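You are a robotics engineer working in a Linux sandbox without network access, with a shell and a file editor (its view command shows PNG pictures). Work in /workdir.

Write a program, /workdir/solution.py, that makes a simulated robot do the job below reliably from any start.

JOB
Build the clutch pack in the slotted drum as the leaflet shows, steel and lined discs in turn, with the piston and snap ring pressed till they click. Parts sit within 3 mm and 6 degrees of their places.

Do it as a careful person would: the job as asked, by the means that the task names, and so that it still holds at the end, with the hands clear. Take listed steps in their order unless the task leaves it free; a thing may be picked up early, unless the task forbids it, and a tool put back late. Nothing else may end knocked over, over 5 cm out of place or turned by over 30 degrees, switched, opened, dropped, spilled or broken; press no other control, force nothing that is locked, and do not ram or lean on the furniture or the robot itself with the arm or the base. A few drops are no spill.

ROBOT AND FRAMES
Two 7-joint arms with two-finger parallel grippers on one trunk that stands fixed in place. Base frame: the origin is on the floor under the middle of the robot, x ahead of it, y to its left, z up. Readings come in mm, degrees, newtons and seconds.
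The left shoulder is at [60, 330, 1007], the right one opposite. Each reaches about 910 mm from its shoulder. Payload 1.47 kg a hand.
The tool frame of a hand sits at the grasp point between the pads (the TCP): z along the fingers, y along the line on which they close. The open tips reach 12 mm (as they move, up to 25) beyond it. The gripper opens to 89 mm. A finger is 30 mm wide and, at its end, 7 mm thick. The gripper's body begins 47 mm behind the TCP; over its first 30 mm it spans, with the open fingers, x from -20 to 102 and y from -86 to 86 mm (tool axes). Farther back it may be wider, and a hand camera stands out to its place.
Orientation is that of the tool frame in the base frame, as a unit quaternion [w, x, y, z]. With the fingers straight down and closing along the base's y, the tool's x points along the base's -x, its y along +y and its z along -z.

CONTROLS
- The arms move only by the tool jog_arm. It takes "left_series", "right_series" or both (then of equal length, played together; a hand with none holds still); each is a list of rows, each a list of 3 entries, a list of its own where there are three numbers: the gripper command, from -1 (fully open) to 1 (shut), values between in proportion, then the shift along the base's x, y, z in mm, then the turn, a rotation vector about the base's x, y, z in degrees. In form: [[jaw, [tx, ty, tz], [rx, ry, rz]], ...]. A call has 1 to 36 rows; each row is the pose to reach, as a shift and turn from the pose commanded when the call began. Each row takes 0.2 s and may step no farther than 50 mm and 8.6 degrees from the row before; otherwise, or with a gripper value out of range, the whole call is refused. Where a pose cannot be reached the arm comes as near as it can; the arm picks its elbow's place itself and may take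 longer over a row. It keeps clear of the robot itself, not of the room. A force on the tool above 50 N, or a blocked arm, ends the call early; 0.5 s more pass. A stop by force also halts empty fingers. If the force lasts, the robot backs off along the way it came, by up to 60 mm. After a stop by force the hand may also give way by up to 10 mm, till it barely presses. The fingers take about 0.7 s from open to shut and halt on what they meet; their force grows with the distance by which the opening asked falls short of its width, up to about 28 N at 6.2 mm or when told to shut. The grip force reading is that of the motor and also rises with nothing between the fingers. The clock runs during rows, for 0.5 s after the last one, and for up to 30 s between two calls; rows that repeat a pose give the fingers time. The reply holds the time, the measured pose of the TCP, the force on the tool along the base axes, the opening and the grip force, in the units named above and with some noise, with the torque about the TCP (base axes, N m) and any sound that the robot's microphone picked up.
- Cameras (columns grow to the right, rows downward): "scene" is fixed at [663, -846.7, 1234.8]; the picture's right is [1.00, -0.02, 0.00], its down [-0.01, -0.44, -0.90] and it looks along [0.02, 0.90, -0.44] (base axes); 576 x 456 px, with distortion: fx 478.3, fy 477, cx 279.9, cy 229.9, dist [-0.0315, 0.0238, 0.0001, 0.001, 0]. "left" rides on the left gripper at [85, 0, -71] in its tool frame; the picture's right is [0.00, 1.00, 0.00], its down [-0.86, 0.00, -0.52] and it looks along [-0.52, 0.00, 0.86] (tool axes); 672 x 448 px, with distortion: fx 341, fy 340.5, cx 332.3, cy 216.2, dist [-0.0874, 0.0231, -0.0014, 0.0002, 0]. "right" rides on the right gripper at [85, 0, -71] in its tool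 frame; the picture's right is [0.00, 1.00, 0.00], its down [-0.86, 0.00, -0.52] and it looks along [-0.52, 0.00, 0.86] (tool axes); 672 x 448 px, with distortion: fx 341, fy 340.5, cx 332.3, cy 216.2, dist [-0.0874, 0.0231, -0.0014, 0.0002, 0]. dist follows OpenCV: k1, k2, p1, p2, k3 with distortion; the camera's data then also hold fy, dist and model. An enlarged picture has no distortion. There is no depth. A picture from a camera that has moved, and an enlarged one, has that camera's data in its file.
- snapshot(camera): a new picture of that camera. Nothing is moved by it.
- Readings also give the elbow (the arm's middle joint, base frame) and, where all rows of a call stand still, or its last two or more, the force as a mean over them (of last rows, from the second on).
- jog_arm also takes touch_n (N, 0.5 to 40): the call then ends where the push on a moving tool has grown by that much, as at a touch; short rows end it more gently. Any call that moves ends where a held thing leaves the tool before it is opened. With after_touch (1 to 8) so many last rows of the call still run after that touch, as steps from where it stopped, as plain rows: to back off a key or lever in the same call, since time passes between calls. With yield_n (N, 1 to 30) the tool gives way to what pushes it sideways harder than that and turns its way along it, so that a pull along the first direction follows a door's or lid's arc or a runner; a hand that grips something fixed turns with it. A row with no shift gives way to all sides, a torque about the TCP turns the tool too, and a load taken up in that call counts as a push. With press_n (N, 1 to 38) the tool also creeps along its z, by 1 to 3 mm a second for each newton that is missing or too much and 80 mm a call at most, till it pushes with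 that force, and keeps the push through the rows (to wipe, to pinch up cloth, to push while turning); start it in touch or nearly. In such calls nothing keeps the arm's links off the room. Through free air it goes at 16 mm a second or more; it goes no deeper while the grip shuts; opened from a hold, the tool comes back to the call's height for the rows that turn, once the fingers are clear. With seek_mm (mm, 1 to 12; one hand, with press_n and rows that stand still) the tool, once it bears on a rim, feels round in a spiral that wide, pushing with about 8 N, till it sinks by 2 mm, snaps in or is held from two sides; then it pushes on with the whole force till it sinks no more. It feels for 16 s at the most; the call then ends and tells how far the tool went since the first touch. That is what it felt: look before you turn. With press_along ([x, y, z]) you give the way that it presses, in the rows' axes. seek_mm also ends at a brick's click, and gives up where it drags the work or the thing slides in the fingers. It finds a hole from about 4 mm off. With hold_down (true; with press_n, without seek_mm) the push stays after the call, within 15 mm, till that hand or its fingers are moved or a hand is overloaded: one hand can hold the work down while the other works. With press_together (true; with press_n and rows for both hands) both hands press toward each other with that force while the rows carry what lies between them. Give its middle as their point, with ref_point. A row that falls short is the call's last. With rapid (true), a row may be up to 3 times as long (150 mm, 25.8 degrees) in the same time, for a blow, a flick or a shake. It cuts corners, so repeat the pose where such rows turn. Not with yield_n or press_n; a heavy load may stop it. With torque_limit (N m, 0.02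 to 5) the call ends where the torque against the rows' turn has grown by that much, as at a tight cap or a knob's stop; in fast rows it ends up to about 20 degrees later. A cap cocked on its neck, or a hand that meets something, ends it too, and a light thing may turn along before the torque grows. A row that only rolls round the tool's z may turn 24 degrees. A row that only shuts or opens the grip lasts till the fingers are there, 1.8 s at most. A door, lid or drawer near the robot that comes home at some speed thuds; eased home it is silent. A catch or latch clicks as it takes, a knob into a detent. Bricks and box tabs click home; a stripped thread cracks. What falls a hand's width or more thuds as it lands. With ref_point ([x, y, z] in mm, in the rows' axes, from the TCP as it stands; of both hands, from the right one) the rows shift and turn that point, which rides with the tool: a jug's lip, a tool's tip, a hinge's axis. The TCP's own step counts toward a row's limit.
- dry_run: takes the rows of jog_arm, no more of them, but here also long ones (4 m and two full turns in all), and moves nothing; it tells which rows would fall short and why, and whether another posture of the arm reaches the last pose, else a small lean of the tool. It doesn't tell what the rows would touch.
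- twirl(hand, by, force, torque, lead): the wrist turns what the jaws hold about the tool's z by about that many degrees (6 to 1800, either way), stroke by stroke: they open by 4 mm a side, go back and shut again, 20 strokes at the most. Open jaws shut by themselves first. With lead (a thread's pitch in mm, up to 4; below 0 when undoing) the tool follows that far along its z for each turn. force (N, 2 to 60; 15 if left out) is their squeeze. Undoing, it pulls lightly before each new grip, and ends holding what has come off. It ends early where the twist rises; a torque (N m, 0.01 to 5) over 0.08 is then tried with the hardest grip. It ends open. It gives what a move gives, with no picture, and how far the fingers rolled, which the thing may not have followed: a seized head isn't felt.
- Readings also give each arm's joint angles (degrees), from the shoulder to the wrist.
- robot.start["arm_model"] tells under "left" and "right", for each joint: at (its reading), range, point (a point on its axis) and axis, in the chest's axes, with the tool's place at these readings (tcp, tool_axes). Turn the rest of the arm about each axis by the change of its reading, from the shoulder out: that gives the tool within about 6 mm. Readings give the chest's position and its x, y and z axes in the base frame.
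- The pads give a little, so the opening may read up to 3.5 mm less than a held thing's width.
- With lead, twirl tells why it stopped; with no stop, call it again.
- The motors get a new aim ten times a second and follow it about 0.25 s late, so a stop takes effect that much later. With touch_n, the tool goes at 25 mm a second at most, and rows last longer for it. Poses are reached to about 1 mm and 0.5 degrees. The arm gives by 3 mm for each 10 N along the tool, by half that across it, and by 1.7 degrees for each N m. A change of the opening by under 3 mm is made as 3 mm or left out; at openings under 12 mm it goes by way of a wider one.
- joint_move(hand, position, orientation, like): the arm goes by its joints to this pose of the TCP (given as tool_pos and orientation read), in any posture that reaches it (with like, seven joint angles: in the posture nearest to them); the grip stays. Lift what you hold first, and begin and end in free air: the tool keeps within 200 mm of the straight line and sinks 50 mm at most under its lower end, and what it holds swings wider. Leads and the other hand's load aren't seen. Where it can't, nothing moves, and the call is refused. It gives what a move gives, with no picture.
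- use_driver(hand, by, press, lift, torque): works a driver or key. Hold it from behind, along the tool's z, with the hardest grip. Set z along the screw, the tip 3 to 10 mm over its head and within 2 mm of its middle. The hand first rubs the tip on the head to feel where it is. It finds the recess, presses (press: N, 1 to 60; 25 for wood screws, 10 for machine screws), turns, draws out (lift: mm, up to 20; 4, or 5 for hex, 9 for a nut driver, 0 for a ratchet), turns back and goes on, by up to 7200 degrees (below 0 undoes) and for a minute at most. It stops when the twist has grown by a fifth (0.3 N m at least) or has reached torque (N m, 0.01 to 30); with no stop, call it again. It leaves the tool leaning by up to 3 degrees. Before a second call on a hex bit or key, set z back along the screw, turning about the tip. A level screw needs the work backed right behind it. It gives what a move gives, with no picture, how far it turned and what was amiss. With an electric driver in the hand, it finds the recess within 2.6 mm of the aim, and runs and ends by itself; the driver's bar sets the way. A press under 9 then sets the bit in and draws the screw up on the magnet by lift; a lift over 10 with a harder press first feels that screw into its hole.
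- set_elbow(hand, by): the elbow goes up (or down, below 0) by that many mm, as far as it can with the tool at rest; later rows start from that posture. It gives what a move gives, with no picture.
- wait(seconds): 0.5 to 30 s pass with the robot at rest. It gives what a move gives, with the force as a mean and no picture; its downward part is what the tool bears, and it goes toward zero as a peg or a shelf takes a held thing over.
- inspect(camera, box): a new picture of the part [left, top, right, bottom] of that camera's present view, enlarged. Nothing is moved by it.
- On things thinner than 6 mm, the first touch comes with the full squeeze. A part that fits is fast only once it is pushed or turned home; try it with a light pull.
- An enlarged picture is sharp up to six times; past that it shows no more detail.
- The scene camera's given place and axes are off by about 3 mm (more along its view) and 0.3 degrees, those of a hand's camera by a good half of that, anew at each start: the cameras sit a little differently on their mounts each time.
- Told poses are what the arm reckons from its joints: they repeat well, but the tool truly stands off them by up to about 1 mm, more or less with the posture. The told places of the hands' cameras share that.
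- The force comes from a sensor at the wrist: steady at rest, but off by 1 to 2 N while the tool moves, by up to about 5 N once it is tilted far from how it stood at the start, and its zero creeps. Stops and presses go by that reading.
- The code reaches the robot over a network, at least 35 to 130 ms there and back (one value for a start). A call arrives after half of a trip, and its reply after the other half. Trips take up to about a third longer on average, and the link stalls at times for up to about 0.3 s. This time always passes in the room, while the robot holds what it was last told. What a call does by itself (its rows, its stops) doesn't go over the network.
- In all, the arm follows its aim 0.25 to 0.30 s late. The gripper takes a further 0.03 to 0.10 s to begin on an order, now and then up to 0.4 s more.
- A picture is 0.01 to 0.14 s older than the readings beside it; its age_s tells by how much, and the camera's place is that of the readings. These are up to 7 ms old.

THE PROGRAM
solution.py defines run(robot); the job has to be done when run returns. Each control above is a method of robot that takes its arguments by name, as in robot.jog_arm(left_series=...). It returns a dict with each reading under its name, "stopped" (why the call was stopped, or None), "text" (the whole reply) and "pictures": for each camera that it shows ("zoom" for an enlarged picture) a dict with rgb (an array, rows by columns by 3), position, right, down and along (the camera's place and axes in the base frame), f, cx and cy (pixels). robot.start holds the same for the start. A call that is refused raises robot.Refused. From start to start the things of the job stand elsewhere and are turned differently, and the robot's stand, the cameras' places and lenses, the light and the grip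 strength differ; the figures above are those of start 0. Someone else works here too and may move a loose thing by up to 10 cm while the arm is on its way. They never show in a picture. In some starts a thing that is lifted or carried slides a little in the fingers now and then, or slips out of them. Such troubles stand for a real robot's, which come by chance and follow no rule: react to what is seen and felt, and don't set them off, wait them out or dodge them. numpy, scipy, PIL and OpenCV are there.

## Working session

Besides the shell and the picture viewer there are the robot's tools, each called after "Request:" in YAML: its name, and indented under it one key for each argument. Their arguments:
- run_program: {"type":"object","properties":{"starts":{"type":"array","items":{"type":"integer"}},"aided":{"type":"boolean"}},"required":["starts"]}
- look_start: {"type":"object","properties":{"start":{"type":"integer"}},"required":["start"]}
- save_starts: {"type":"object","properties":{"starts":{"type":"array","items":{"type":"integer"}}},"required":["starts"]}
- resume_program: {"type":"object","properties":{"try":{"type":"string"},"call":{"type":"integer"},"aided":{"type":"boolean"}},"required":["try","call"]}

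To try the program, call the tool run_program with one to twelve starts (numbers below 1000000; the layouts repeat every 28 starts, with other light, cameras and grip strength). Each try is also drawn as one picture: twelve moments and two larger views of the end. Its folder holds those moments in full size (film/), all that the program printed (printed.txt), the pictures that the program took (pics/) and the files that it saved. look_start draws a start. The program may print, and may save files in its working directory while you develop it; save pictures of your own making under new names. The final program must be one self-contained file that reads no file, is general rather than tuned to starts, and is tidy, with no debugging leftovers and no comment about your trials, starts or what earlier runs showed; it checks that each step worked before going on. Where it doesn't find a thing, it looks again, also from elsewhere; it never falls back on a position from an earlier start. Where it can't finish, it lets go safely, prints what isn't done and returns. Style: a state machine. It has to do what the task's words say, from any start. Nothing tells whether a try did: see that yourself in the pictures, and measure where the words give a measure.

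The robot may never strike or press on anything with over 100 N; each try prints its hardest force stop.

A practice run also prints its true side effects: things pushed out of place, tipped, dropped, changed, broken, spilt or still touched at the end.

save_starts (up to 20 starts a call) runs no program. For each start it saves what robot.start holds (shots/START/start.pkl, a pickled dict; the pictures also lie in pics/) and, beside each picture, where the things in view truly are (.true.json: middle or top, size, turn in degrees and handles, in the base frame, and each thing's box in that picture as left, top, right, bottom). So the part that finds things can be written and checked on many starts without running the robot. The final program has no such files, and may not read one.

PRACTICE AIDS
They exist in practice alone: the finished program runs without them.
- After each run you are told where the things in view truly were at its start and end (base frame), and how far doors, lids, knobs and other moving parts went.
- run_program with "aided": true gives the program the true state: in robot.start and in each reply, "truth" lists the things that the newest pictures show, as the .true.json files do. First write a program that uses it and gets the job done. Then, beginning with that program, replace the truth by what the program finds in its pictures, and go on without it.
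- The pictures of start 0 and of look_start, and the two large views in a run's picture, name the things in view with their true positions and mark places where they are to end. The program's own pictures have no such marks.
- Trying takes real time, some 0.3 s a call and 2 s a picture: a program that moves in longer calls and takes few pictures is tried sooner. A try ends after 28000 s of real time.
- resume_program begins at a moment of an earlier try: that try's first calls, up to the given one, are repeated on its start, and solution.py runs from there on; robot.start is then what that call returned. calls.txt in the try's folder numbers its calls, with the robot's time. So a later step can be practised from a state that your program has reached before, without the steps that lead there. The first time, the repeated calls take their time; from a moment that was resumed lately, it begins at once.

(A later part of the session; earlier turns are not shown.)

```bash
cd /workdir && wc -l src/*.py && cat src/10_geometry.py src/20_*.py
```

```text
  123 src/10_geometry.py
  229 src/20_parts.py
  246 src/30_vision.py
  115 src/35_finding.py
  121 src/40_station.py
  237 src/50_planning.py
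  157 src/60_hand.py
  488 src/70_job.py
 1716 total
"""Builds the clutch pack in the slotted drum, in the leaflet's order.

Lengths are in mm, angles in degrees, forces in N. Parts are found by fitting their outlines
to the hand cameras' pictures. Discs and the snap ring are carried on fingers spread inside
their bore, the other parts are pinched. The hands lean outwards to reach the drum.
"""
from collections import Counter
from dataclasses import dataclass, field, replace
from functools import cache, partial
from itertools import combinations, product

import cv2
import numpy as np
from scipy.spatial.transform import Rotation

# ---------------------------------------------------------------------------------------------
# Geometry
# ---------------------------------------------------------------------------------------------
UP = np.array([0.0, 0.0, 1.0])


def sin(angle):
    return np.sin(np.radians(angle))


def cos(angle):
    return np.cos(np.radians(angle))


def wrap(angle, period=360.0):
    return (angle + period / 2) % period - period / 2


def unit(v):
    return v / np.maximum(np.linalg.norm(v, axis=-1, keepdims=True), 1e-9)


def heading(v):
    return np.degrees(np.arctan2(v[..., 1], v[..., 0]))


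def turn(vector):
    return Rotation.from_rotvec(vector, degrees=True).as_matrix()


def turn_between(first, second):
    """Rotation vector that takes one set of axes to another."""
    return Rotation.from_matrix(second @ first.T).as_rotvec(degrees=True)


def spin(angle):
    """The turn, or an array of turns, about z."""
    c, s = cos(angle), sin(angle)
    return np.array([[c, s, 0 * c], [-s, c, 0 * c], [0 * c, 0 * c, 0 * c + 1]]).T


def tool_axes(direction, lean):
    """Fingers down, their tips leaning towards direction, with the camera on that side."""
    c, s = cos(lean), sin(lean)
    return spin(direction) @ np.array([[c, 0.0, s], [0.0, -1.0, 0.0], [s, 0.0, -c]])


class Pose:
    """A place c with axes R."""

    def __init__(self, c, R=None):
        self.c = np.array(c, float)
        self.R = np.eye(3) if R is None else R

    def __matmul__(self, other):
        return Pose(self.world(other.c), self.R @ other.R)

    def world(self, points):
        return self.c + np.asarray(points) @ self.R.T

    def local(self, points):
        return (np.asarray(points) - self.c) @ self.R

    def inverse(self):
        return Pose(-self.c @ self.R, self.R.T)

    def shifted(self, by):
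        return Pose(self.c + by, self.R)

    def raised(self, height):
        return self.shifted(UP * height)

    def spun(self, angle):
        return Pose(self.c, self.R @ spin(angle))

    def level(self):
        return Pose(self.c, spin(self.yaw))

    @property
    def tilt(self):
        return float(np.degrees(np.arccos(np.clip(self.R[2, 2], -1, 1))))

    @property
    def yaw(self):
        R = self.R
        return float(np.degrees(np.arctan2(R[1, 0] - R[0, 1], R[0, 0] + R[1, 1])))


def apart(a, b):
    """Level distance of two points."""
    return float(np.linalg.norm((np.asarray(a) - b)[:2]))


def turn_size(first, second):
    """Angle of the turn from one pose to another."""
    return float(np.linalg.norm(turn_between(first.R, second.R)))


def angle_between(a, b):
    return float(np.degrees(np.arccos(np.clip(unit(a) @ unit(b), -1, 1))))


def ring(radius, count, z=0.0):
    """Points on a circle about z."""
    angles = np.arange(count) * 360 / count
    return np.column_stack([radius * cos(angles), radius * sin(angles), np.full(count, z)])


# ---------------------------------------------------------------------------------------------
# The parts. Each has its origin in the middle of its top face and x along a lug, tooth or gap.
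# An outline has a row for each edge point: place (3), tangent (3), height of the wall under the
# edge, and whether the point tells the part's yaw. The material lies left of the tangent.
# ---------------------------------------------------------------------------------------------
def arc(radius, z=0.0, wall=0.0, start=0.0, end=360.0, bore=False, telling=False):
    count = max(2, int(abs(end - start) / 360 * np.clip(3.5 * radius, 36, 120)))
    a = start + (np.arange(count) + 0.5) * (end - start) / count
    way, one = (-1.0 if bore else 1.0), np.ones(count)
    return np.column_stack([radius * cos(a), radius * sin(a), z * one, -way * sin(a),
                            way * cos(a), 0 * one, wall * one, telling * one])


def chain(corners, wall=0.0, step=1.6):
    rows = []
    for a, b in zip(np.array(corners, float), np.array(corners[1:], float)):
        count = max(1, int(np.linalg.norm(b - a) / step))
        for share in (np.arange(count) + 0.75) / (count + 0.5):
            rows.append([*(a + share * (b - a)), *unit(b - a), wall, 1.0])
    return np.array(rows)


def around(count, *pieces):
    rows, copies = np.vstack(pieces), []
    for k in range(count):
        R = spin(360 * k / count)
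        copies.append(np.column_stack([rows[:, :3] @ R.T, rows[:, 3:6] @ R.T, rows[:, 6:]]))
    return np.vstack(copies)


def lugged_outline(thickness):
    lug = [(43.7, -7.6, 0), (48.9, -7.6, 0), (48.9, 7.6, 0), (43.7, 7.6, 0)]
    return np.vstack([arc(31.5, 0, thickness, bore=True),
                      around(6, arc(44.3, 0, thickness, 11, 49), chain(lug, thickness))])


def lined_outline():
    tooth = [(30.0, 3.7, -0.4), (26.7, 2.35, -0.4), (26.7, -2.35, -0.4), (30.0, -3.7, -0.4)]
    groove = [chain([(33.5, y, 0), (42.5, y, 0)], step=3) for y in (-0.75, 0.75)]
    return np.vstack([arc(43.4, 0, 2.4), arc(32.2, bore=True),
                      around(12, chain(tooth, step=2), *groove)])


def snap_outline():
    ends = [chain([(r * cos(a), r * sin(a), 0) for r in radii], step=0.8)
            for a, radii in ((12, (37.9, 44.4)), (-12, (44.4, 37.9)))]
    return np.vstack([arc(44.4, 0, 1.5, 14, 346), arc(38, 0, 1.5, 14, 346, bore=True), *ends])


def race_outline():
    roller = [chain([(12.0, y, 0), (15.2, y, 0)]) for y in (-0.8, 0.8)]
    return np.vstack([arc(17.0, 0, 3.5), arc(15.5), arc(10.8), arc(9.3, 0, 3.5, bore=True),
                      around(12, *roller)])


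def hub_outline():
    flanks = [(25.4, -4.3, -15.5), (29.3, -2.9, -15.5), (29.3, -0.7, -13), (29.3, 0.7, -13),
              (29.3, 2.9, -15.5), (25.4, 4.3, -15.5)]
    ridge = [chain([(26.2, y, -13), (29, y, -13)], step=1.2) for y in (-0.75, 0.75)]
    return np.vstack([arc(9.2, bore=True), arc(11.2), arc(18.0), arc(19.0, -1.0),
                      around(12, chain(flanks, step=1.2), *ridge, arc(25.5, -13, 0, 10, 20))])


def drum_outline():
    rims = [arc(r, z, 0, 13, 47) for r, z in ((50.1, 0), (46.8, 0), (45, -2.2))]
    ends = [chain([(45.5, y, z), (49, y, z)], step=1)
            for y, z in ((-10.5, 0), (10.5, 0), (-8.4, -2.2), (8.4, -2.2))]
    sides = [chain([(x, y, -4), (x, y, -32)], step=4) for x in (44.2, 49.3) for y in (-8.4, 8.4)]
    floors = [arc(r, -34, 0, -8, 8, telling=True) for r in (45.1, 50.1)]
    return np.vstack([arc(3.9, -2), arc(7.2, -2), arc(9, -4),
                      around(6, *rims, *ends, *sides, *floors)])


# Least and greatest lightness, redness and yellowness, as logarithms against the trays' colour
GREY = (-0.95, -0.15, -0.27), (9, 0.1, 0.12)
BLACK = (-9, -0.18, -9), (-0.85, 0.13, 0.05)
RED = (-9, 0.15, -0.05), (-0.4, 9, 9)
BRASS = (-1.3, -0.08, 0.13), (9, 0.38, 9)
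AMBER = (-1.3, 0.015, -0.04), (9, 0.4, 9)
IRON = (-9, -0.18, -0.28), (9, 0.12, 0.14)


@dataclass(eq=False)
class Kind:
    name: str
    outline: np.ndarray
    solids: list            # rings of material: inner radius, outer radius, bottom, top
    circles: tuple          # radii to look for from afar
    face: tuple             # radii between which the top face has its colour
    colour: tuple
    period: float = 0.0     # symmetry about its axis; 0 when round
    phase: float = 0.0      # yaw that it takes in the drum
    rest: float = 14.0      # usual height of its top face over the bench
    bore: float = 0.0       # radius in which the fingers spread
    boss: tuple = ()        # or what they pinch: radius, bottom, top
    tread: tuple = ()       # where finger tips can stand on it: least radius, height
    radius: float = field(init=False)
    height: float = field(init=False)
    keyed: bool = field(init=False)     # whether its outline tells its yaw

    def __post_init__(self):
        self.radius = max(solid[1] for solid in self.solids)
        self.height = -min(solid[2] for solid in self.solids)
        self.keyed = bool(self.outline[:, 7].any())


PISTON = Kind("piston", np.vstack([arc(44.3, 0, 16.5), arc(37.9, bore=True), arc(15.9, -3),
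                                   arc(12.0, -3, bore=True)]),
              [(37.9, 44.3, -18, 0), (12, 44.3, -18, -12), (11, 16.9, -18, -3)],
              (44.3, 37.9, 14.0), (39, 43), GREY, rest=30, boss=(16.9, -12, -3), tread=(12, -3))
SPRING = Kind("spring pack", np.vstack([arc(29.6, 0, 8.4), arc(17.6, 0, 8.4, bore=True)]),
              [(17.6, 29.6, -9, 0)], (29.6, 17.6), (20, 27), BLACK, period=360, phase=90, rest=21,
              boss=(29.6, -9, 0), tread=(19, 0))
RACE = Kind("thrust race", race_outline(), [(9.3, 17, -4, 0)], (16.3, 10.2), (12, 15), AMBER,
            period=30, phase=15, rest=16, boss=(17, -4, 0), tread=(12, 0))
STEEL = Kind("steel disc", lugged_outline(2.4), [(31.5, 47, -2.4, 0)], (44.3, 31.5), (34, 42),
             GREY, period=60, bore=31.5, tread=(29, 0))
LINED = Kind("lined disc", lined_outline(), [(26.5, 43.4, -2.4, 0)], (43.4, 32.2), (34, 42),
             RED, period=30, bore=26.7, tread=(29, 0))
BACKING = Kind("backing disc", lugged_outline(4), [(31.5, 47, -4, 0)], (44.3, 31.5), (34, 42),
               BLACK, period=60, rest=16, bore=31.5, tread=(29, 0))
HUB = Kind("hub", hub_outline(), [(9.3, 19, -13, 0), (9.3, 29.5, -33, -13)], (10.2, 18.5),
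           (9.9, 10.7), BRASS, period=30, phase=15, rest=42, boss=(19, -13, 0), tread=(12, 0))
SNAP = Kind("snap ring", snap_outline(), [(37.9, 44.4, -2, 0)], (44.4, 37.9), (40, 42.5), BRASS,
            period=360, bore=37.9, tread=(35, 0))
DRUM = Kind("drum", drum_outline(), [(45, 50, -72, 0), (0, 9, -72, -2), (0, 50, -72, -49)],
            (50, 46.5, 7.2, 3.9), (48, 49.5), IRON, period=60, rest=77)
LEAFLET_ORDER = (PISTON, SPRING, RACE) + (STEEL, LINED) * 4 + (BACKING, HUB, SNAP)
TALL = (PISTON, HUB)


@dataclass(eq=False)
class Thing:
    kind: Kind
    pose: Pose
    score: float = 0.0

    def core(self):
        """Points along the middle of its material."""
        return self.pose.world(np.vstack([ring((r0 + r1) / 2, 36, (z0 + z1) / 2)
                                          for r0, r1, z0, z1 in self.kind.solids]))

    def lowest(self):
        return self.pose.world(ring(self.kind.radius, 24, -self.kind.height))[:, 2].min()

    def distance(self, points):
        """Signed distance of points from its material."""
        p = self.pose.local(points)
        r, z = np.hypot(p[..., 0], p[..., 1]), p[..., 2]
        nearest = np.inf
        for r0, r1, z0, z1 in self.kind.solids:
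            across = np.maximum(r0 - r, r - r1) if r0 else r - r1
            along = np.maximum(z0 - z, z - z1)
            outside = np.hypot(np.maximum(across, 0), np.maximum(along, 0))
            nearest = np.minimum(nearest, outside + np.minimum(np.maximum(across, along), 0))
        return nearest

    def hides(self, points, eye, margin=0.0):
        """Which points it hides from an eye."""
        p, e = self.pose.local(points), self.pose.local(eye)
        slope = (e - p)[:, :2] / np.maximum(e[2] - p[:, 2:], 1e-3)
        hidden = np.zeros(len(p), bool)
        for r0, r1, z0, z1 in self.kind.solids:
            low, high = np.maximum(z0 - p[:, 2], 1.0), z1 - p[:, 2]
            radii = [np.linalg.norm(p[:, :2] + slope * (low + k * (high - low))[:, None], axis=1)
                     for k in (0, 0.25, 0.5, 0.75, 1)]
            hidden |= ((high > 1.0) & (np.max(radii, 0) > r0 - margin)
                       & (np.min(radii, 0) < r1 + margin))
        return hidden


# ---------------------------------------------------------------------------------------------
# The hand, in tool axes
# ---------------------------------------------------------------------------------------------
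FULL_OPEN = 89.0
PAD_HALF, PAD_THICK = 15.0, 7.3
CAMERA_PLACE = np.array([85.0, 0.0, -71.0])
CLEAR_SIGHT = np.array([-0.35, 0.0, 0.937])     # a line of sight that passes the fingers
SHOULDERS = {"left": np.array([60.0, 330.0, 1007.0]), "right": np.array([60.0, -330.0, 1007.0])}
WRIST_TO_TCP, WRIST_OFFSET, FULL_STRETCH = 247.0, 76.0, 645.0


def tip_reach(opening):
    """How far the finger tips lie beyond the TCP; the fingers swing on 55 mm links."""
    return np.sqrt(55.0 ** 2 - (opening / 2 - 9.0) ** 2) - 30.04


def finger_blocks(opening):
    """Corners of the convex pieces of both fingers: pad, backing, knuckle and outer link."""
    def block(half, profile):
        return np.array([(x, opening / 2 + y, tip_reach(opening) - back)
                         for x in (-half, half) for y, back in profile])

    blocks = [block(PAD_HALF, [(0, 0), (PAD_THICK, 0), (PAD_THICK, 38), (0, 38)]),
              block(7.5, [(7, 9), (13.5, 9), (13.5, 38), (7, 38)]),
              block(15, [(3, 37), (14, 37), (17, 43), (14, 72), (0, 72)]),
              block(7.5, [(14, 38), (48, 62), (50, 72), (14, 52)])]
    return blocks + [b * [1, -1, 1] for b in blocks]


@cache
def hand_points(opening, flex=0):
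    """Points along the edges of the fingers and of the gripper's body.

    Fingers that spread against something fold in: their roots stand wider by flex than their tips.
    """
    body = np.array([(x, y, -47.0) for x in (-20, 102) for y in (-45, 45)])
    edges = [(a, b) for a, b in combinations(body, 2)]
    for block in finger_blocks(opening):
        near, far = np.split(block, 2)
        edges += [*zip(near, far), *zip(near, np.roll(near, 1, 0)), *zip(far, np.roll(far, 1, 0))]
    steps = [2.5 if max(a[2], b[2]) > -5 else 6.0 for a, b in edges]
    points = np.vstack([np.linspace(a, b, 2 + int(np.linalg.norm(b - a) / step))
                        for (a, b), step in zip(edges, steps)])
    share = np.minimum((tip_reach(opening) - points[:, 2]) / 38, 1)
    points[:, 1] += np.sign(points[:, 1]) * share * flex / 2
    return points


def finger_outline(opening):
    """The edges of both fingers that stand out against the room in the hand's camera."""
    tip, y = tip_reach(opening), opening / 2 + 0.4
    one = np.vstack([chain([(11, y, tip - 0.7), (-11, y, tip - 0.7)], step=1),
                     chain([(-14.4, y, tip - 5), (-14.4, y, tip - 28)], step=1),
                     chain([(14.45, y + 6.5, tip - 0.55), (14.45, y + 3, tip - 0.55)], step=0.3),
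                     chain([(15, y + 7.4, tip - 4), (15, y + 7.4, tip - 16)], step=1)])
    return np.vstack([one, one * [1, -1, 1, 1, -1, 1, 1, 1]])
```

```bash
cd /workdir && cat dev/debug.py; cat dev/sum.py; ls dev
```

```text
# ======== development layer ========
import builtins, pickle, time, traceback
_log = open('log.txt', 'w', buffering=1)
def log(*a): builtins.print(*a, file=_log)
def print(*a): log('PRINT', *a); (builtins.print(*a) if not str(a[0]).startswith('Step') else None)
np.set_printoptions(precision=1, suppress=True, linewidth=170)
NAMES = {'apply piston': PISTON, 'return spring pack': SPRING, 'needle thrust race': RACE, 'lugged steel disc': STEEL, 'lined disc': LINED, 'thick backing disc': BACKING, 'splined hub': HUB, 'snap ring': SNAP, 'slotted drum': DRUM}
DBG = {'truth': [], 'n': 0, 't': 0, 'views': [], 'pics': 0}
class Spy:
    def __init__(s, r): s.r = r; s.start = r.start; s.Refused = r.Refused
    def __getattr__(s, name):
        def call(**kw):
            rep = getattr(s.r, name)(**kw); DBG['n'] += 1; DBG['last'] = rep; DBG['t'] = rep.get('time', DBG['t'])
            if rep.get('truth') is not None and rep.get('pictures'): DBG['truth'] = rep['truth']
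            if name == 'jog_arm':
                h = 'left' if 'left_series' in kw else 'right'
                extra = {k[:14]: str(v)[-170:] for k, v in rep.items() if not k.startswith(('left', 'right', 'chest', 'stopped in')) and k not in ('text', 'pictures', 'truth', 'time') and v is not None}
                opts = {k: v for k, v in kw.items() if 'series' not in k and k != 'press_along'}
                if 'stopped' in extra: extra['stopped'] = 'touch' if 'as much as was asked' in rep['stopped'] else rep['stopped'][8:200]
                f = np.array(rep[h + '_force']); quiet = np.linalg.norm(f - DBG.get('f', 0)) < 0.7 and abs(rep[h + '_grip_width'] - DBG.get('w', 0)) < 1
                if extra or (opts or len(kw[h + '_series']) == 1) and not quiet:
                    DBG['f'], DBG['w'] = f, rep[h + '_grip_width']
                    log(f"   #{DBG['n']} {h[0]}", *opts, *rep[h + '_tool_pos'], 'F', *rep[h + '_force'], 'w', rep[h + '_grip_width'], 'g', rep[h + '_finger_force'], extra or '')
            return rep
        return call
def vs_truth(t):
    mid = t.pose.world([0, 0, -t.kind.height / 2])
    c = [u for u in DBG['truth'] if NAMES.get(u['name']) is t.kind]
    if not c: return ''
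    u = min(c, key=lambda u: np.linalg.norm(mid - u['centre']))
    return f"TRUE {u['centre']} t{u['tilt']} y{u['yaw']:.0f} err {mid - u['centre']}"
def show(t): return 'None' if t is None else f"{t.kind.name[:6]} {t.pose.c} t{t.pose.tilt:.1f} y{t.pose.yaw:.1f} s{t.score:.2f}"
def showg(g):
    if g is None: return 'no grasp'
    return f"{g.side[0]} lean {np.degrees(np.arccos(-g.tool.R[2, 2])):.0f} depth {-g.tool.world([-15, 0, tip_reach(g.meeting)])[2]:.0f} w{g.meeting}{' band' if g.holding == 0 and abs(g.tool.c[0]) + abs(g.tool.c[1]) > 28 else ''} cost {g.cost:.1f}"
import io
STATES = ('choose', 'examine', 'approach', 'take', 'carry', 'lower', 'let_go', 'check', 'press', 'survey', 'put_back', 'recover', 'nudge', 'drag')
_states = []
def _make(name): return object.__new__(globals()[name])
class _P(pickle.Pickler):
    def persistent_id(s, o):
        if isinstance(o, Kind): return ('kind', o.name)
        if isinstance(o, Spy): return ('robot', 0)
        if isinstance(o, type) and o.__name__ in ('Pose', 'Thing', 'Grasp', 'Hand', 'Station', 'Job'): return ('cls', o.__name__)
        if isinstance(o, dict) and 'left_tool_pos' in o: return ('zeros', 1)
        if isinstance(o, np.ndarray) and o.size > 1e5: return ('zeros', o.shape)
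def dump_state(job):
    f = io.BytesIO(); _P(f).dump(job.__dict__); return f.getvalue()
def load_state(data, robot):
    class U(pickle.Unpickler):
        def persistent_load(s, p):
            return {'kind': lambda n: [k for k in NAMES.values() if k.name == n][0], 'robot': lambda n: robot, 'cls': lambda n: globals()[n], 'zeros': lambda n: np.zeros(n, np.uint8)}[p[0]](p[1])
    return U(io.BytesIO(data)).load()
RESUME = None
def _wrap(name):
    f = getattr(Job, name)
    def g(self, *a):
        state = name not in ('find_in_hand', 'find_in_drum', 'measure_drum')
        if state: log(f"#{DBG['n']} t={DBG['t']:.0f} {name}")
        if name in STATES: _states.append((DBG['n'], name, dump_state(self))); pickle.dump(_states, open('states.pkl', 'wb'))
        before = self.thing and self.thing.pose
        t0 = time.process_time(); r = f(self, *a); cpu = time.process_time() - t0
        if name == 'survey' and self.station: log('   ', *[f"{t.kind.name[:4]}{self.station.frame.local(t.pose.c).round().astype(int).tolist()}t{t.pose.tilt:.0f}s{t.score:.2f}".replace(' ','') for t in self.loose])
        if name == 'prepare': log('   ', [h.offset for h in self.hands.values()])
        if name == 'survey' and self.searches == 1: log('    cast', [np.round(100 * h.cast) for h in self.hands.values()])
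        if name == 'measure_drum': log('    drum', r, [h.drum_place for h in self.hands.values()], self.station and round(self.station.frame.yaw, 2))
        pass
        if name == 'examine': log('   ', show(self.thing), vs_truth(self.thing), showg(self.grasp), f'dir {heading((self.thing.pose @ self.grasp.tool).R[:, 0]):.0f}' if self.grasp else '')
        if name == 'approach': log('    close', self.thing.kind.name[:4], self.thing.pose.c - before.c, round(self.thing.pose.yaw - before.yaw, 1), vs_truth(self.thing).split('err')[-1])
        if name == 'find_in_hand':
            if self.held is None: log('    NOT HELD', vs_truth(Thing(self.thing.kind, self.hand.pose @ a[0])))
            else:
                d = self.grasp.tool @ self.held; t = Thing(self.thing.kind, self.hand.pose @ self.held)
                log('    held', d.c, turn_between(np.eye(3), d.R), f's{agreement(t.kind, t.pose, [r])[0]:.2f} tilt {t.pose.tilt:.1f} yaw {t.pose.yaw:.1f}', vs_truth(t))
        if name == 'carry' and self.release is not None and self.held is not None: log(f"    drop {(self.release @ self.held).c[2] - self.seat.c[2]:.1f} dir {heading(self.release.R[:, 0]):.0f} to", self.release.c)
        if name == 'find_in_drum':
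            log('    seen', show(r), r and (r.pose.c - self.station.seat().c), vs_truth(r or Thing(self.due, self.station.seat())))
        if name == 'press': log('    pressed', r.__name__)
        if cpu > 4: log(f'    cpu {cpu:.0f}')
        return r
    g.__name__ = name; setattr(Job, name, g)
for _n in [n for n, f in vars(Job).items() if callable(f) and n not in ('__init__', 'run', 'lifted', 'travel', 'use', 'park', 'look_from_above', 'look_aslant', 'add_missing')]: _wrap(_n)
_fd = Station.follow_drum
def _follow(self, views, part):
    a = self.drum.pose; r = _fd(self, views, part); b = self.drum.pose; screens = [part, *self.contents()]
    log('    drum', b.c, f'y{b.yaw:.1f}', 'moved', b.c - a.c if b is not a else 'REJECTED', 's%.2f n%d' % agreement(DRUM, b, views, screens), vs_truth(self.drum)[:36])
    return r
_rock = Hand.rock
def _rk(self, point, swing, end=0.0):
    log(f'    rock {swing} {end:.1f}'); _rock(self, point, swing, end)
Hand.rock = _rk
Station.follow_drum = _follow
_play = Hand.play
def _pl(self, poses, **o):
    r = _play(self, poses, **o); rep = DBG['last']
    d = self.pose.c - poses[-1].c
    if not rep.get('stopped') and 'press_n' not in o and (self.stopped or np.linalg.norm(d) > 1.5 + 1.2 * np.linalg.norm(self.force)):
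        log(f"    #{DBG['n']} ASTRAY", self.aim is not poses[-1], d, turn_between(poses[-1].R, self.pose.R), f'stretch {stretch(self.side, poses[-1].c, poses[-1].R):.0f}', rep[self.side + '_joint angles'], rep[self.side + '_elbow'], [l for l in rep['text'].split('\n') if not l.startswith(('left_', 'right_', 'chest', 'time', 'left joints', 'right joints'))])
    return r
Hand.play = _pl
_View = View.__init__
_picture = Hand.picture
def _pic(self, box):
    p = _picture(self, box); p['n'] = DBG['n']; p['truth'] = DBG['truth']; return p
Hand.picture = _pic
def _view(self, picture, tool, opening, offset=np.zeros(3), cast=np.zeros(3)):
    _View(self, picture, tool, opening, offset, cast)
    p = {k: v for k, v in picture.items() if k not in ('rgb', 'truth')}; p['cast'] = cast
    pickle.dump((p, cv2.imencode('.jpg', self.rgb[..., ::-1], [1, 96])[1], tool.c, tool.R, opening, offset, picture['truth']), open(f"v{picture['n']:04d}.pkl", 'wb'))
View.__init__ = _view
def run(robot):
    t0 = time.time(); spy = Spy(robot)
    if RESUME: spy.start = {**spy.start, 'pictures': {s: robot.snapshot(camera=s)['pictures'][s] for s in SHOULDERS}}
    job = Job(spy)
    if RESUME:
        DBG['n'], name, data = min(RESUME, key=lambda r: sum(np.linalg.norm(h.pose.c - job.hands[s].pose.c) + np.abs(h.force - job.hands[s].force).sum() for s, h in load_state(r[2], None)['hands'].items()))
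        DBG['n'] += 2; old = load_state(data, job.hands['left'].robot)
        for side, h in old['hands'].items(): h.__dict__ = {**job.hands[side].__dict__, **h.__dict__}
        for h in old['hands'].values():
            if 'drum' in h.__dict__: h.drum_place = h.drum.c
        DBG['last'] = robot.start
        job.__dict__.update(old); job.prepare = getattr(job, name)
    try: job.run()
    except Exception: log(traceback.format_exc()); raise
    log('real', round(time.time() - t0), 'cpu', round(time.process_time()))
import sys,glob,re
import numpy as np
for d in sorted(glob.glob(f'/workdir/runs/{sys.argv[1]}_start*'),key=lambda d:int(d.split('start')[1])):
    L=open(d+'/log.txt').read().split('\n'); out=[]; kind='';step=0; last=None; st=''
    for l in L:
        m=re.match(r'#(\d+) t=(\d+) (\w+)',l)
        if m:
            n,st=m[1],m[3]
            if st in('survey','put_back','recover','give_up','nudge','drag'): out.append(f'{st}#{n}')
            if st=='carry' and last=='lower': out.append(f'RELOWER#{n}')
            if st=='choose' and last in('check','examine','take','approach'): out.append(f'{last}>choose#{n}')
            if st=='examine' and last=='take': out.append(f'RETAKE#{n}')
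            if st=='choose' and last=='let_go': out.append(f'aside:{kind}')
            if st=='mesh': t0=int(m[2])
            if last=='mesh': out.append(f'mesh{int(m[2])-t0}s{rocks}')
            rocks=[]
            last=st
        m=re.match(r'    (\w+).*lean (\d+) depth (\d+)',l)
        if m: kind=m[1]; g=f'{m[2]}/{m[3]}'; prev=None
        if l.startswith('    rock'): rocks.append(float(l.split()[2]) or float(l.split()[1]))
        if 'Step' in l: step=int(l.split()[2][:-1])
        m=re.match(r'    held \[(.*?)\] \[(.*?)\]',l)
        if m:
            v=np.array((m[1]+' '+m[2]).split(),float)
            dv=v-(prev if prev is not None else 0)
            if np.linalg.norm(dv[:3])>(2.8 if prev is None else 2) or np.linalg.norm(dv[3:])>4: out.append(f"{'off' if prev is None else 'SLID'}:{kind}{g}#{n}{np.round(dv).astype(int).tolist()}".replace(' ',''))
            prev=v
        if 'NOT HELD' in l: out.append(f'NOTHELD:{kind}{g}#{n}')
        if 'pressed' in l and 'step_done' not in l: out.append(f'NOCLICK#{n}')
        if 'Traceback' in l or 'Refused' in l: out.append('CRASH')
        if 'CHAOS' in l: out.append('CHAOS:'+l.split()[1]+re.search(r' (\d\.\d\d) ',l)[1]+f'#{n}')
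    print(d.split('/')[-1],f'steps {step}',' '.join(out[1:])[:600])
_r.py
build.sh
chaos.py
coil.py
coil2.py
col.py
debug.py
drift.py
e1.py
e10.py
e2.py
e3.py
e4.py
e5.py
e6.py
e7.py
e8.py
e9.py
ed.py
elib.py
ends.py
grasps.py
hubz.py
jumps.py
meas.py
mk.sh
mk2.sh
mover.py
off.py
only_survey.py
pv.py
rect.py
resume.py
scores.py
show.sh
slips.py
sum.py
surv.py
t1.py
t10.py
t11.py
t12.py
t13.py
t14.py
t15.py
t16.py
t17.py
t18.py
t19.py
t2.py
t2b.py
t3.py
t4.py
t5.py
t6.py
t7.py
t8.py
t9.py
v1.py
x1.py
x2.py
x3.py
xlib.py
yaws.py
```

```bash
cd /workdir && cat src/70_job.py
```

```text
# ---------------------------------------------------------------------------------------------
# The job, as a state machine: each state is a method that gives the next one. A part goes
# through choose, examine, approach, take, carry, lower, let_go, check, (press) and step_done;
# a state whose check fails leads back to survey or choose, or on to one that mends the matter:
# nudge, drag, put_back or recover.
# ---------------------------------------------------------------------------------------------
MOST_TRIES = 14         # for one step of the leaflet
MOST_SEARCHES = 5
GOOD_FIT, FAIR_FIT = 0.45, 0.35
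NEARLY_HOME = 2.6       # a piston or hub that stands less high than this slides in by itself


class Job:
    def __init__(self, robot):
        self.robot = robot
        self.hands = {side: Hand(robot, side) for side in SHOULDERS}
        self.hand = None            # the one at work; the other is parked
        self.station = None
        self.loose = []             # the parts that aren't in yet, as last seen
        self.thing = None           # the part at hand
        self.seat = None            # where it is to go, in the drum or on a tray
        self.grasp = None
        self.held = None            # its pose in the tool's frame, while it is in the fingers
        self.release = None         # the tool's pose for letting it go
        self.tries = self.searches = 0
        self.moved = Counter()      # kinds that were set aside in this step

    def run(self):
        state = self.prepare
        while state is not None:
            try:
                state = state()
            except self.robot.Refused as refusal:
                print(f"The robot refused: {refusal}")
                state = {self.give_up: self.finish, self.finish: None}.get(state, self.give_up)

    # -- Helpers ------------------------------------------------------------------------------
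    @property
    def due(self):
        return LEAFLET_ORDER[len(self.station.stack)]

    @property
    def others(self):
        return [thing for thing in self.loose if thing is not self.thing]

    @property
    def screens(self):
        """What may hide some of the part at hand."""
        return [self.station.drum, *[thing for thing in self.others if lies_on(thing, self.thing)
                                     or thing.kind in TALL]]

    def lifted(self, pose):
        """The pose, raised till the hand and what it holds clear everything on the bench."""
        rim = self.station.frame.c[2] if self.station else BENCH_HEIGHT + DRUM.rest
        lowest = pose.world(hand_points(round(self.hand.opening)))[:, 2].min()
        if self.held is not None:
            lowest = min(lowest, Thing(self.thing.kind, pose @ self.held).lowest())
        return pose.raised(max(rim + HOVER - lowest, 0))

    def travel(self, goal):
        aim, pace = self.hand.aim, 45 if self.held is None else 28
        if turn_size(aim, goal) < 5 and apart(aim.c, goal.c) < 5:
            return self.hand.move(goal, pace=pace)
        return self.hand.move(self.lifted(aim), self.lifted(goal), goal, pace=pace)

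    def use(self, side):
        if self.hand is not None and (self.hand.side != side or self.hand.twisted):
            self.park()
        self.hand = self.hands[side]
        if self.station is not None:
            self.station.drum.pose = Pose(self.hand.drum_place, self.station.drum.pose.R)

    def park(self):
        self.travel(self.hand.home)
        if self.hand.twisted:
            self.hand.swing_to(self.hand.home)
        self.hand = None

    def look_from_above(self, point, radius):
        self.hand.opening = FULL_OPEN
        self.travel(self.hand.pose_to_see(point, 200))
        return self.hand.look(point, radius)

    def look_aslant(self, point, radius):
        """A second view, after the one from above, which tells height and tilt."""
        inwards = np.sign(point[1] - SHOULDERS[self.hand.side][1])
        self.hand.move(self.hand.aim @ Pose([-15, 100 * inwards, -7]))
        return self.hand.look(point, radius)

    def measure_drum(self, drum, views):
        """Sets up the station from each hand's close views of the drum. Tells whether it did."""
        for side in self.hands:
            self.use(side)
            close = [self.look_from_above(drum.pose.c, 66)]
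            self.travel(self.hand.pose_to_see(drum.pose.c, 140, lean=10))
            close.append(self.hand.look(drum.pose.c, 62))
            drum = locate(DRUM, drum.pose, close)
            if drum.score < GOOD_FIT:
                return False
            drum.pose = drum.pose.spun(-60 * round((drum.pose.yaw + 90) / 60))  # x to the right
            self.hand.drum_place = drum.pose.c
            self.park()
        middle = np.mean([hand.drum_place for hand in self.hands.values()], 0)
        self.station = Station(Pose(middle, drum.pose.R), views)
        return True

    def add_missing(self, views, kinds, faint=None):
        """Looks for the parts of these kinds that aren't accounted for. Gives those it finds."""
        station = self.station
        wanted = (Counter(kind for kind in LEAFLET_ORDER[len(station.stack):] if kind in kinds)
                  - Counter(thing.kind for thing in self.loose))
        found = find_things(views, wanted, station.frame.c[2] + BENCH_TOP,
                            [station.drum, *self.loose], faint)
        found = [thing for thing in found if not station.holds(thing.pose)]
        for thing in found:
            station.settle(thing)
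        self.loose += found
        return found

    def find_in_hand(self, expected):
        """Sets held to the part's pose in the tool's frame, or to None. Gives the view."""
        hand, kind = self.hand, self.thing.kind
        expected = hand.pose @ expected
        view = hand.look(expected.c - 10 * UP, 62, self.grasp.meeting + 2)
        thing = refine(kind, expected, [view])
        for tilt in (0, -8, 8):
            start = Pose(expected.c, turn(tilt * hand.pose.R[:, 1]) @ expected.R)
            other = refine(kind, fit(kind, start, [view], COARSE), [view])
            thing = other if other.score > thing.score + 0.03 else thing
        thing = reorient(thing, [view])
        if kind is SPRING:
            thing.pose = turned_to_coils(thing.pose, view)
        there = thing.score > GOOD_FIT and np.linalg.norm(thing.pose.c - expected.c) < 12
        self.held = hand.pose.inverse() @ thing.pose if there else None
        return view

    def find_in_drum(self):
        """The due part as it lies in the drum or on it, or None."""
        hand, kind, station = self.hand, self.due, self.station
        seat = station.seat()
        hand.set_opening(FULL_OPEN)
        views = [hand.look(seat.c, 58), self.look_from_above(seat.c, 60)]
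        hand.drum_place = station.follow_drum(views, Thing(kind, seat))
        seat = station.seat()
        screens = [station.drum, *[thing for thing in station.contents() if thing.kind is HUB]]
        thing = refine(kind, fit(kind, seat, views, COARSE[1:], screens), views, screens)
        thing = reorient(thing, views, screens)
        if convincing(thing, views, screens, 0.6) and station.seats(thing):
            return thing

        views = [hand.look(seat.c, kind.radius + 40), self.look_aslant(seat.c, kind.radius + 40)]
        starts = [seat.raised(rise) for rise in (0, 15, 30)]
        for z in (seat.c[2] + 5, station.frame.c[2] + kind.height):
            starts += filter(station.holds, likely_places(views, kind, z, 2))
        things = [refine(kind, thing.pose, views, screens)]
        things += [locate(kind, start, views, screens) for start in starts]
        return max((thing for thing in things if convincing(thing, views, screens, FAIR_FIT)),
                   key=lambda thing: thing.score, default=None)

    def mesh(self, unloaded):
        """Rocks the hub, with a light push, till its splines have passed the discs' teeth.

        If it turns in the fingers meanwhile it takes the drum along, so it is turned back.
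        """
        hand, goal, stalls = self.hand, self.release.c, 0
        while hand.pose.c[2] > goal[2] + NEARLY_HOME and stalls < 10:
            height = hand.pose.c[2]
            hand.rock(self.held.c, min(5.5 + 1.5 * stalls, 10))
            hand.sink(goal, 2.5, 5.0, unloaded)
            stalls = 0 if hand.pose.c[2] < height - 1 else stalls + 1
        expected = hand.pose @ self.held
        views = [hand.look(expected.c, 50)]
        hub = reorient(refine(HUB, expected, views), views)
        turned = wrap(hub.pose.yaw - self.seat.yaw, HUB.period)
        if hub.score > GOOD_FIT and abs(turned) > 2.5:
            hand.rock(self.held.c, 4, -turned)

    # -- States -------------------------------------------------------------------------------
    def prepare(self):
        for hand in self.hands.values():
            hand.swing_to(hand.home)
            hand.set_opening(FULL_OPEN)
            for shift in (50, -50, -100):
                if hand.calibrate():
                    break
                hand.move(hand.home.shifted([shift, 0, 30]))
        return self.survey

    def survey(self):
        """Looks over the bench with both hands; a repeated search looks from other places."""
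        views, shift, axes = [], (0, 40, -40)[self.searches % 3], tool_axes(0, 30)
        for side in sorted(self.hands, key=lambda side: self.hands[side] is not self.hand):
            self.use(side)
            hand, pictures, poses = self.hand, [], []
            hand.opening = FULL_OPEN
            for y in np.sign(SHOULDERS[side][1]) * (np.array([70, 240, 410, 580]) + shift / 2):
                self.travel(Pose([650 + shift, y, 1180] - axes @ CAMERA_PLACE, axes))
                pictures.append(hand.picture([110, 0, 562, 330]))
                poses.append(hand.pose)
            hand.cast = colour_cast(pictures)
            views += [View(picture, pose, hand.width, hand.offset, hand.cast)
                      for picture, pose in zip(pictures, poses)]
            self.park()
        self.searches += 1
        if self.station is None:
            drums = find_things(views, {DRUM: 1}, BENCH_HEIGHT)
            if not drums or not self.measure_drum(drums[0], views):
                return self.survey if self.searches < MOST_SEARCHES else self.give_up
        self.loose = []
        self.add_missing(views, LEAFLET_ORDER, self.due if self.searches > 1 else None)
        return self.choose

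    def choose(self):
        """Picks the next part of the leaflet, or else a thing that is in its way."""
        station = self.station
        if len(station.stack) == len(LEAFLET_ORDER):
            return self.finish
        self.tries += 1
        if self.tries > MOST_TRIES:
            return self.give_up
        wanted = sorted((thing for thing in self.loose if thing.kind is self.due),
                        key=lambda thing: apart(thing.pose.c, station.frame.c))
        if wanted and station.holds(wanted[0].pose):
            self.thing = wanted[0]
            self.seat, self.grasp = plan_move(station, self.thing, self.others, detour=False)
            lies_low = self.thing.pose.c[2] < station.seat().c[2] + 8
            if self.grasp is None or lies_low and self.tries % 3 == 2:
                return self.nudge
            return self.examine

        free = [thing for thing in self.loose
                if not any(lies_on(other, thing) for other in self.loose if other is not thing)]
        for thing in (thing for thing in wanted if thing in free):
            self.thing = thing
            self.seat, self.grasp = plan_move(station, thing, self.others,
                                              detour=not self.moved[thing.kind])
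            if self.grasp:
                return self.examine
        if not wanted and not self.searches:
            return self.survey
        for thing in sorted(free, key=lambda thing: -thing.pose.c[2]):
            near = any(apart(thing.pose.c, other.pose.c) < 90 for other in wanted)
            may_hide = not wanted and thing.kind in TALL
            if (near or may_hide) and self.moved[thing.kind] < 1 + near:
                self.thing = thing
                self.seat, self.grasp = plan_aside(station, thing, self.others)
                if self.grasp:
                    return self.examine
        self.thing = None
        if not wanted and self.searches == 3:
            return self.recover
        return self.survey if self.searches < MOST_SEARCHES else self.give_up

    def examine(self):
        """Finds the part again, from above and from the side, and settles on a grasp."""
        self.use(self.grasp.side)
        station, thing, radius = self.station, self.thing, self.thing.kind.radius + 22
        views = [self.look_from_above(thing.pose.c, radius), self.look_aslant(thing.pose.c, radius)]
        seen = locate(thing.kind, thing.pose, views, self.screens)
        if not convincing(seen, views, self.screens, 0.42):
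            return self.recover if station.holds(thing.pose) else self.survey
        shifted = np.linalg.norm(seen.pose.c - thing.pose.c) > 4
        thing.pose, thing.score = seen.pose, seen.score
        if not station.holds(thing.pose):
            station.settle(thing)
        if self.add_missing(views, TALL) or shifted and not station.holds(self.seat):
            return self.choose
        bearable = max(AWKWARD, self.grasp.cost + 2)
        self.grasp = plan_grasp(station, thing, self.seat, self.others, [self.hand.side])
        return self.approach if self.grasp and self.grasp.cost < bearable else self.choose

    def approach(self):
        """Measures the part once more, with the fingers just over it."""
        hand, thing, kind = self.hand, self.thing, self.thing.kind
        hand.opening = self.grasp.coming
        over = thing.pose.shifted(32 * thing.pose.R[:, 2]) @ self.grasp.tool
        self.travel(self.lifted(over))
        if not hand.feel(over):
            self.station.spurned.append(thing.pose @ self.grasp.tool)
            hand.move(self.lifted(hand.aim), pace=12)
            return self.survey
        views = [hand.look(thing.pose.c, kind.radius + 10)]
        pose = fit(kind, thing.pose, views, COARSE[1:], self.screens, "xy")
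        seen = refine(kind, pose, views, self.screens, "xyzw")
        if seen.score < FAIR_FIT or np.linalg.norm(seen.pose.c - thing.pose.c) > 5:
            return self.choose
        bare = self.station.lies_bare(thing)
        ray = unit(seen.pose.c - views[0].eye)      # one view tells the way to it, not how far
        thing.pose = seen.pose.shifted(ray * ((thing.pose.c - seen.pose.c) @ ray))
        return self.drag if bare else self.take

    def take(self):
        """Grips the part, lifts it a little and sees whether it has come along."""
        hand, thing, grasp = self.hand, self.thing, self.grasp
        at, out = thing.pose @ grasp.tool, thing.pose.R[:, 2]
        hand.opening = grasp.coming
        hand.move(at.shifted(30 * out))
        hand.feel(at.shifted(min(grasp.depth() - 3.5, 0) * out))
        short = (hand.pose.c - at.c) @ out
        if hand.stopped and short > 0:
            hand.move(hand.aim.shifted(0.8 * out))
        if short < 2:
            hand.set_opening(grasp.holding)
            gripped = hand.pose.inverse() @ thing.pose
            if hand.move(hand.aim.shifted(10 * out), hand.aim.raised(28), pace=10):
                self.find_in_hand(gripped)
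            if self.held is not None and (grasp.tool @ self.held).tilt < 9:
                return self.carry
            hand.feel(at.shifted(out))
            hand.set_opening(grasp.coming)
            self.held = None
        hand.move(hand.aim.shifted(25 * out))
        self.station.spurned.append(at)
        return self.choose

    def carry(self):
        """Brings the part over its seat and sees how it lies in the fingers there."""
        hand, kind, station = self.hand, self.thing.kind, self.station
        self.release = None
        for looks in range(4):
            if station.holds(self.seat):
                self.seat = station.seat()
            _, self.release = plan_release(station, kind, self.grasp, self.held, self.seat,
                                           self.others, self.release)
            if self.release is None:
                return self.put_back
            over = self.lifted(self.release)
            if looks and turn_size(hand.aim, over) < 8:
                return self.lower
            self.travel(over)
            view = self.find_in_hand(self.held)
            if self.held is None:
                return self.recover
            if station.holds(self.seat):
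                hand.drum_place = station.follow_drum([view], Thing(kind, hand.pose @ self.held))
        return self.put_back

    def lower(self):
        """Feels the part down to its seat, and lifts it out again if it sticks on the way."""
        hand, kind, release = self.hand, self.thing.kind, self.release
        hand.move(self.lifted(release), pace=10)
        if not self.station.holds(self.seat):
            hand.feel(release)
            return self.let_go
        entry = max(self.station.drum.pose.c[2] + 1 - Thing(kind, release @ self.held).lowest(), 0)
        hand.feel(release.raised(entry))
        unloaded, most = hand.force, 5.0 if kind is HUB else 2.5
        if hand.sink(release.raised(max(entry - 8, 0)).c, 0.8, most, unloaded):
            hand.sink(release.c, 2.0, most, unloaded)
        if kind is HUB:
            self.mesh(unloaded)
        may_fall = NEARLY_HOME if kind in TALL else max(entry - 3.5, 2)
        if hand.pose.c[2] - release.c[2] <= may_fall:
            return self.let_go
        self.tries += 1
        hand.move(self.lifted(hand.aim), pace=10)
        return self.carry if self.tries % 4 else self.put_back

    def let_go(self):
        hand = self.hand
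        hand.set_opening(self.grasp.leaving)
        self.held = None
        hand.move(self.lifted(hand.aim), pace=12)
        if self.station.holds(self.seat):
            return self.check
        self.thing.pose, self.searches = self.seat, 0
        self.moved[self.thing.kind] += 1
        return self.choose

    def check(self):
        """Sees whether the due part lies on its seat."""
        thing = self.find_in_drum()
        self.loose = self.others
        if thing is None:
            return self.survey
        if not self.station.seats(thing):
            self.loose.append(thing)
            return self.choose
        return self.press if thing.kind in (PISTON, SNAP) else self.step_done

    def press(self):
        """Presses the piston or the snap ring till it clicks."""
        station, levels = self.station, {}
        poses = (plan_touch(station, Thing(PISTON, station.seat())) if self.due is PISTON
                 else plan_ring_press(station))
        if self.hand.side not in poses:
            self.park()
        for side in sorted(poses, key=lambda side: self.hands[side] is not self.hand):
            self.hand = hand = self.hands[side]
            at = poses[side].shifted(hand.drum_place - station.drum.pose.c)
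            hand.opening = 2 * PISTON.tread[0] if self.due is PISTON else 0
            self.travel(self.lifted(at))
            hand.feel(at.raised(4))
            levels[hand] = at.c[2] - 4.5
        clicked = press_till_click(levels)
        for hand in levels:
            hand.move(hand.pose.raised(3), pace=4)
        for hand in levels:
            self.hand = hand
            self.park()
        if clicked:
            return self.step_done
        self.tries += 1
        return self.recover if self.tries <= MOST_TRIES else self.give_up

    def step_done(self):
        station = self.station
        print(f"Step {len(station.stack) + 1}: the {self.due.name} is in.")
        station.stack.append(Thing(self.due, station.drum.pose.inverse() @ station.seat()))
        station.spurned, self.moved = [], Counter()
        self.tries = self.searches = 0
        return self.choose

    def nudge(self):
        """Slides a part that lies amiss in the drum onto its seat, under two finger tips."""
        station, thing, kind = self.station, self.thing, self.thing.kind
        off = station.seat().inverse() @ thing.pose
        angle = np.clip(-wrap(off.yaw, kind.period), -15, 15) if kind.keyed else 0
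        slide = Pose([*station.seat().c[:2], thing.pose.c[2]], spin(angle)) @ Pose(-thing.pose.c)
        for side, at in plan_touch(station, Thing(kind, thing.pose.level())).items():
            self.use(side)
            hand = self.hand
            hand.opening = 2 * kind.tread[0]
            self.travel(self.lifted(at))
            hand.feel(at.raised(-2), touch=3)
            slid = (slide @ hand.aim).raised(-2)
            hand.move(slid, slid.raised(-min(off.c[2], 3)), pace=1, touch_n=6)
            hand.move(self.lifted(hand.aim), pace=12)
        return self.recover

    def drag(self):
        """Raises one side of a ring that lies on a bare top, and pulls it onto the rails."""
        hand, thing = self.hand, self.thing
        at, way = thing.pose @ self.grasp.tool, self.seat.c - thing.pose.c
        hand.move(at.raised(12))
        hand.feel(at.raised(-6))
        hand.move(hand.aim.raised(-1.5))
        hand.set_opening(self.grasp.holding)
        raised = hand.aim.raised(way[2] + 10)
        pull = unit(way * [1, 1, 0]) * min(np.linalg.norm(way), 70)
        hand.move(raised, raised.shifted(pull), pace=5, touch_n=12)
        hand.set_opening(self.grasp.leaving)
        self.station.spurned.append(at)
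        return self.survey

    def put_back(self):
        """Sets down a part that can't go in as it is held, to take it anew."""
        station, thing = self.station, self.thing
        station.spurned.append(thing.pose @ self.grasp.tool)
        self.seat, self.release = thing.pose, thing.pose @ self.grasp.tool
        places = sorted(station.free_places(thing.kind, self.others),
                        key=lambda place: apart(place.c, thing.pose.c))
        for place in places if station.holds(thing.pose) else [*places, thing.pose]:
            _, release = plan_release(station, thing.kind, self.grasp, self.held, place,
                                      self.others)
            if release is not None:
                self.seat, self.release = place, release
                break
        self.travel(self.lifted(self.release))
        self.hand.feel(self.release)
        return self.let_go

    def recover(self):
        """Goes to see whether a part that has got away lies in the drum."""
        self.seat = self.station.seat()
        nearer = min(SHOULDERS, key=lambda side: apart(SHOULDERS[side], self.seat.c))
        self.use(self.hand.side if self.hand else nearer)
        self.travel(self.hand.pose_to_see(self.seat.c, 160))
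        return self.check

    def give_up(self):
        """Sets down what is held, straight below the hand."""
        if self.held is not None:
            self.hand.feel(self.hand.aim.raised(-100))
            self.hand.set_opening(self.grasp.leaving)
            self.held = None
        return self.finish

    def finish(self):
        missing = LEAFLET_ORDER[len(self.station.stack) if self.station else 0:]
        print(f"Not done: {', '.join(kind.name for kind in missing)}." if missing
              else "The clutch pack is built.")
        if self.hand is not None:
            self.park()


def run(robot):
    Job(robot).run()
```

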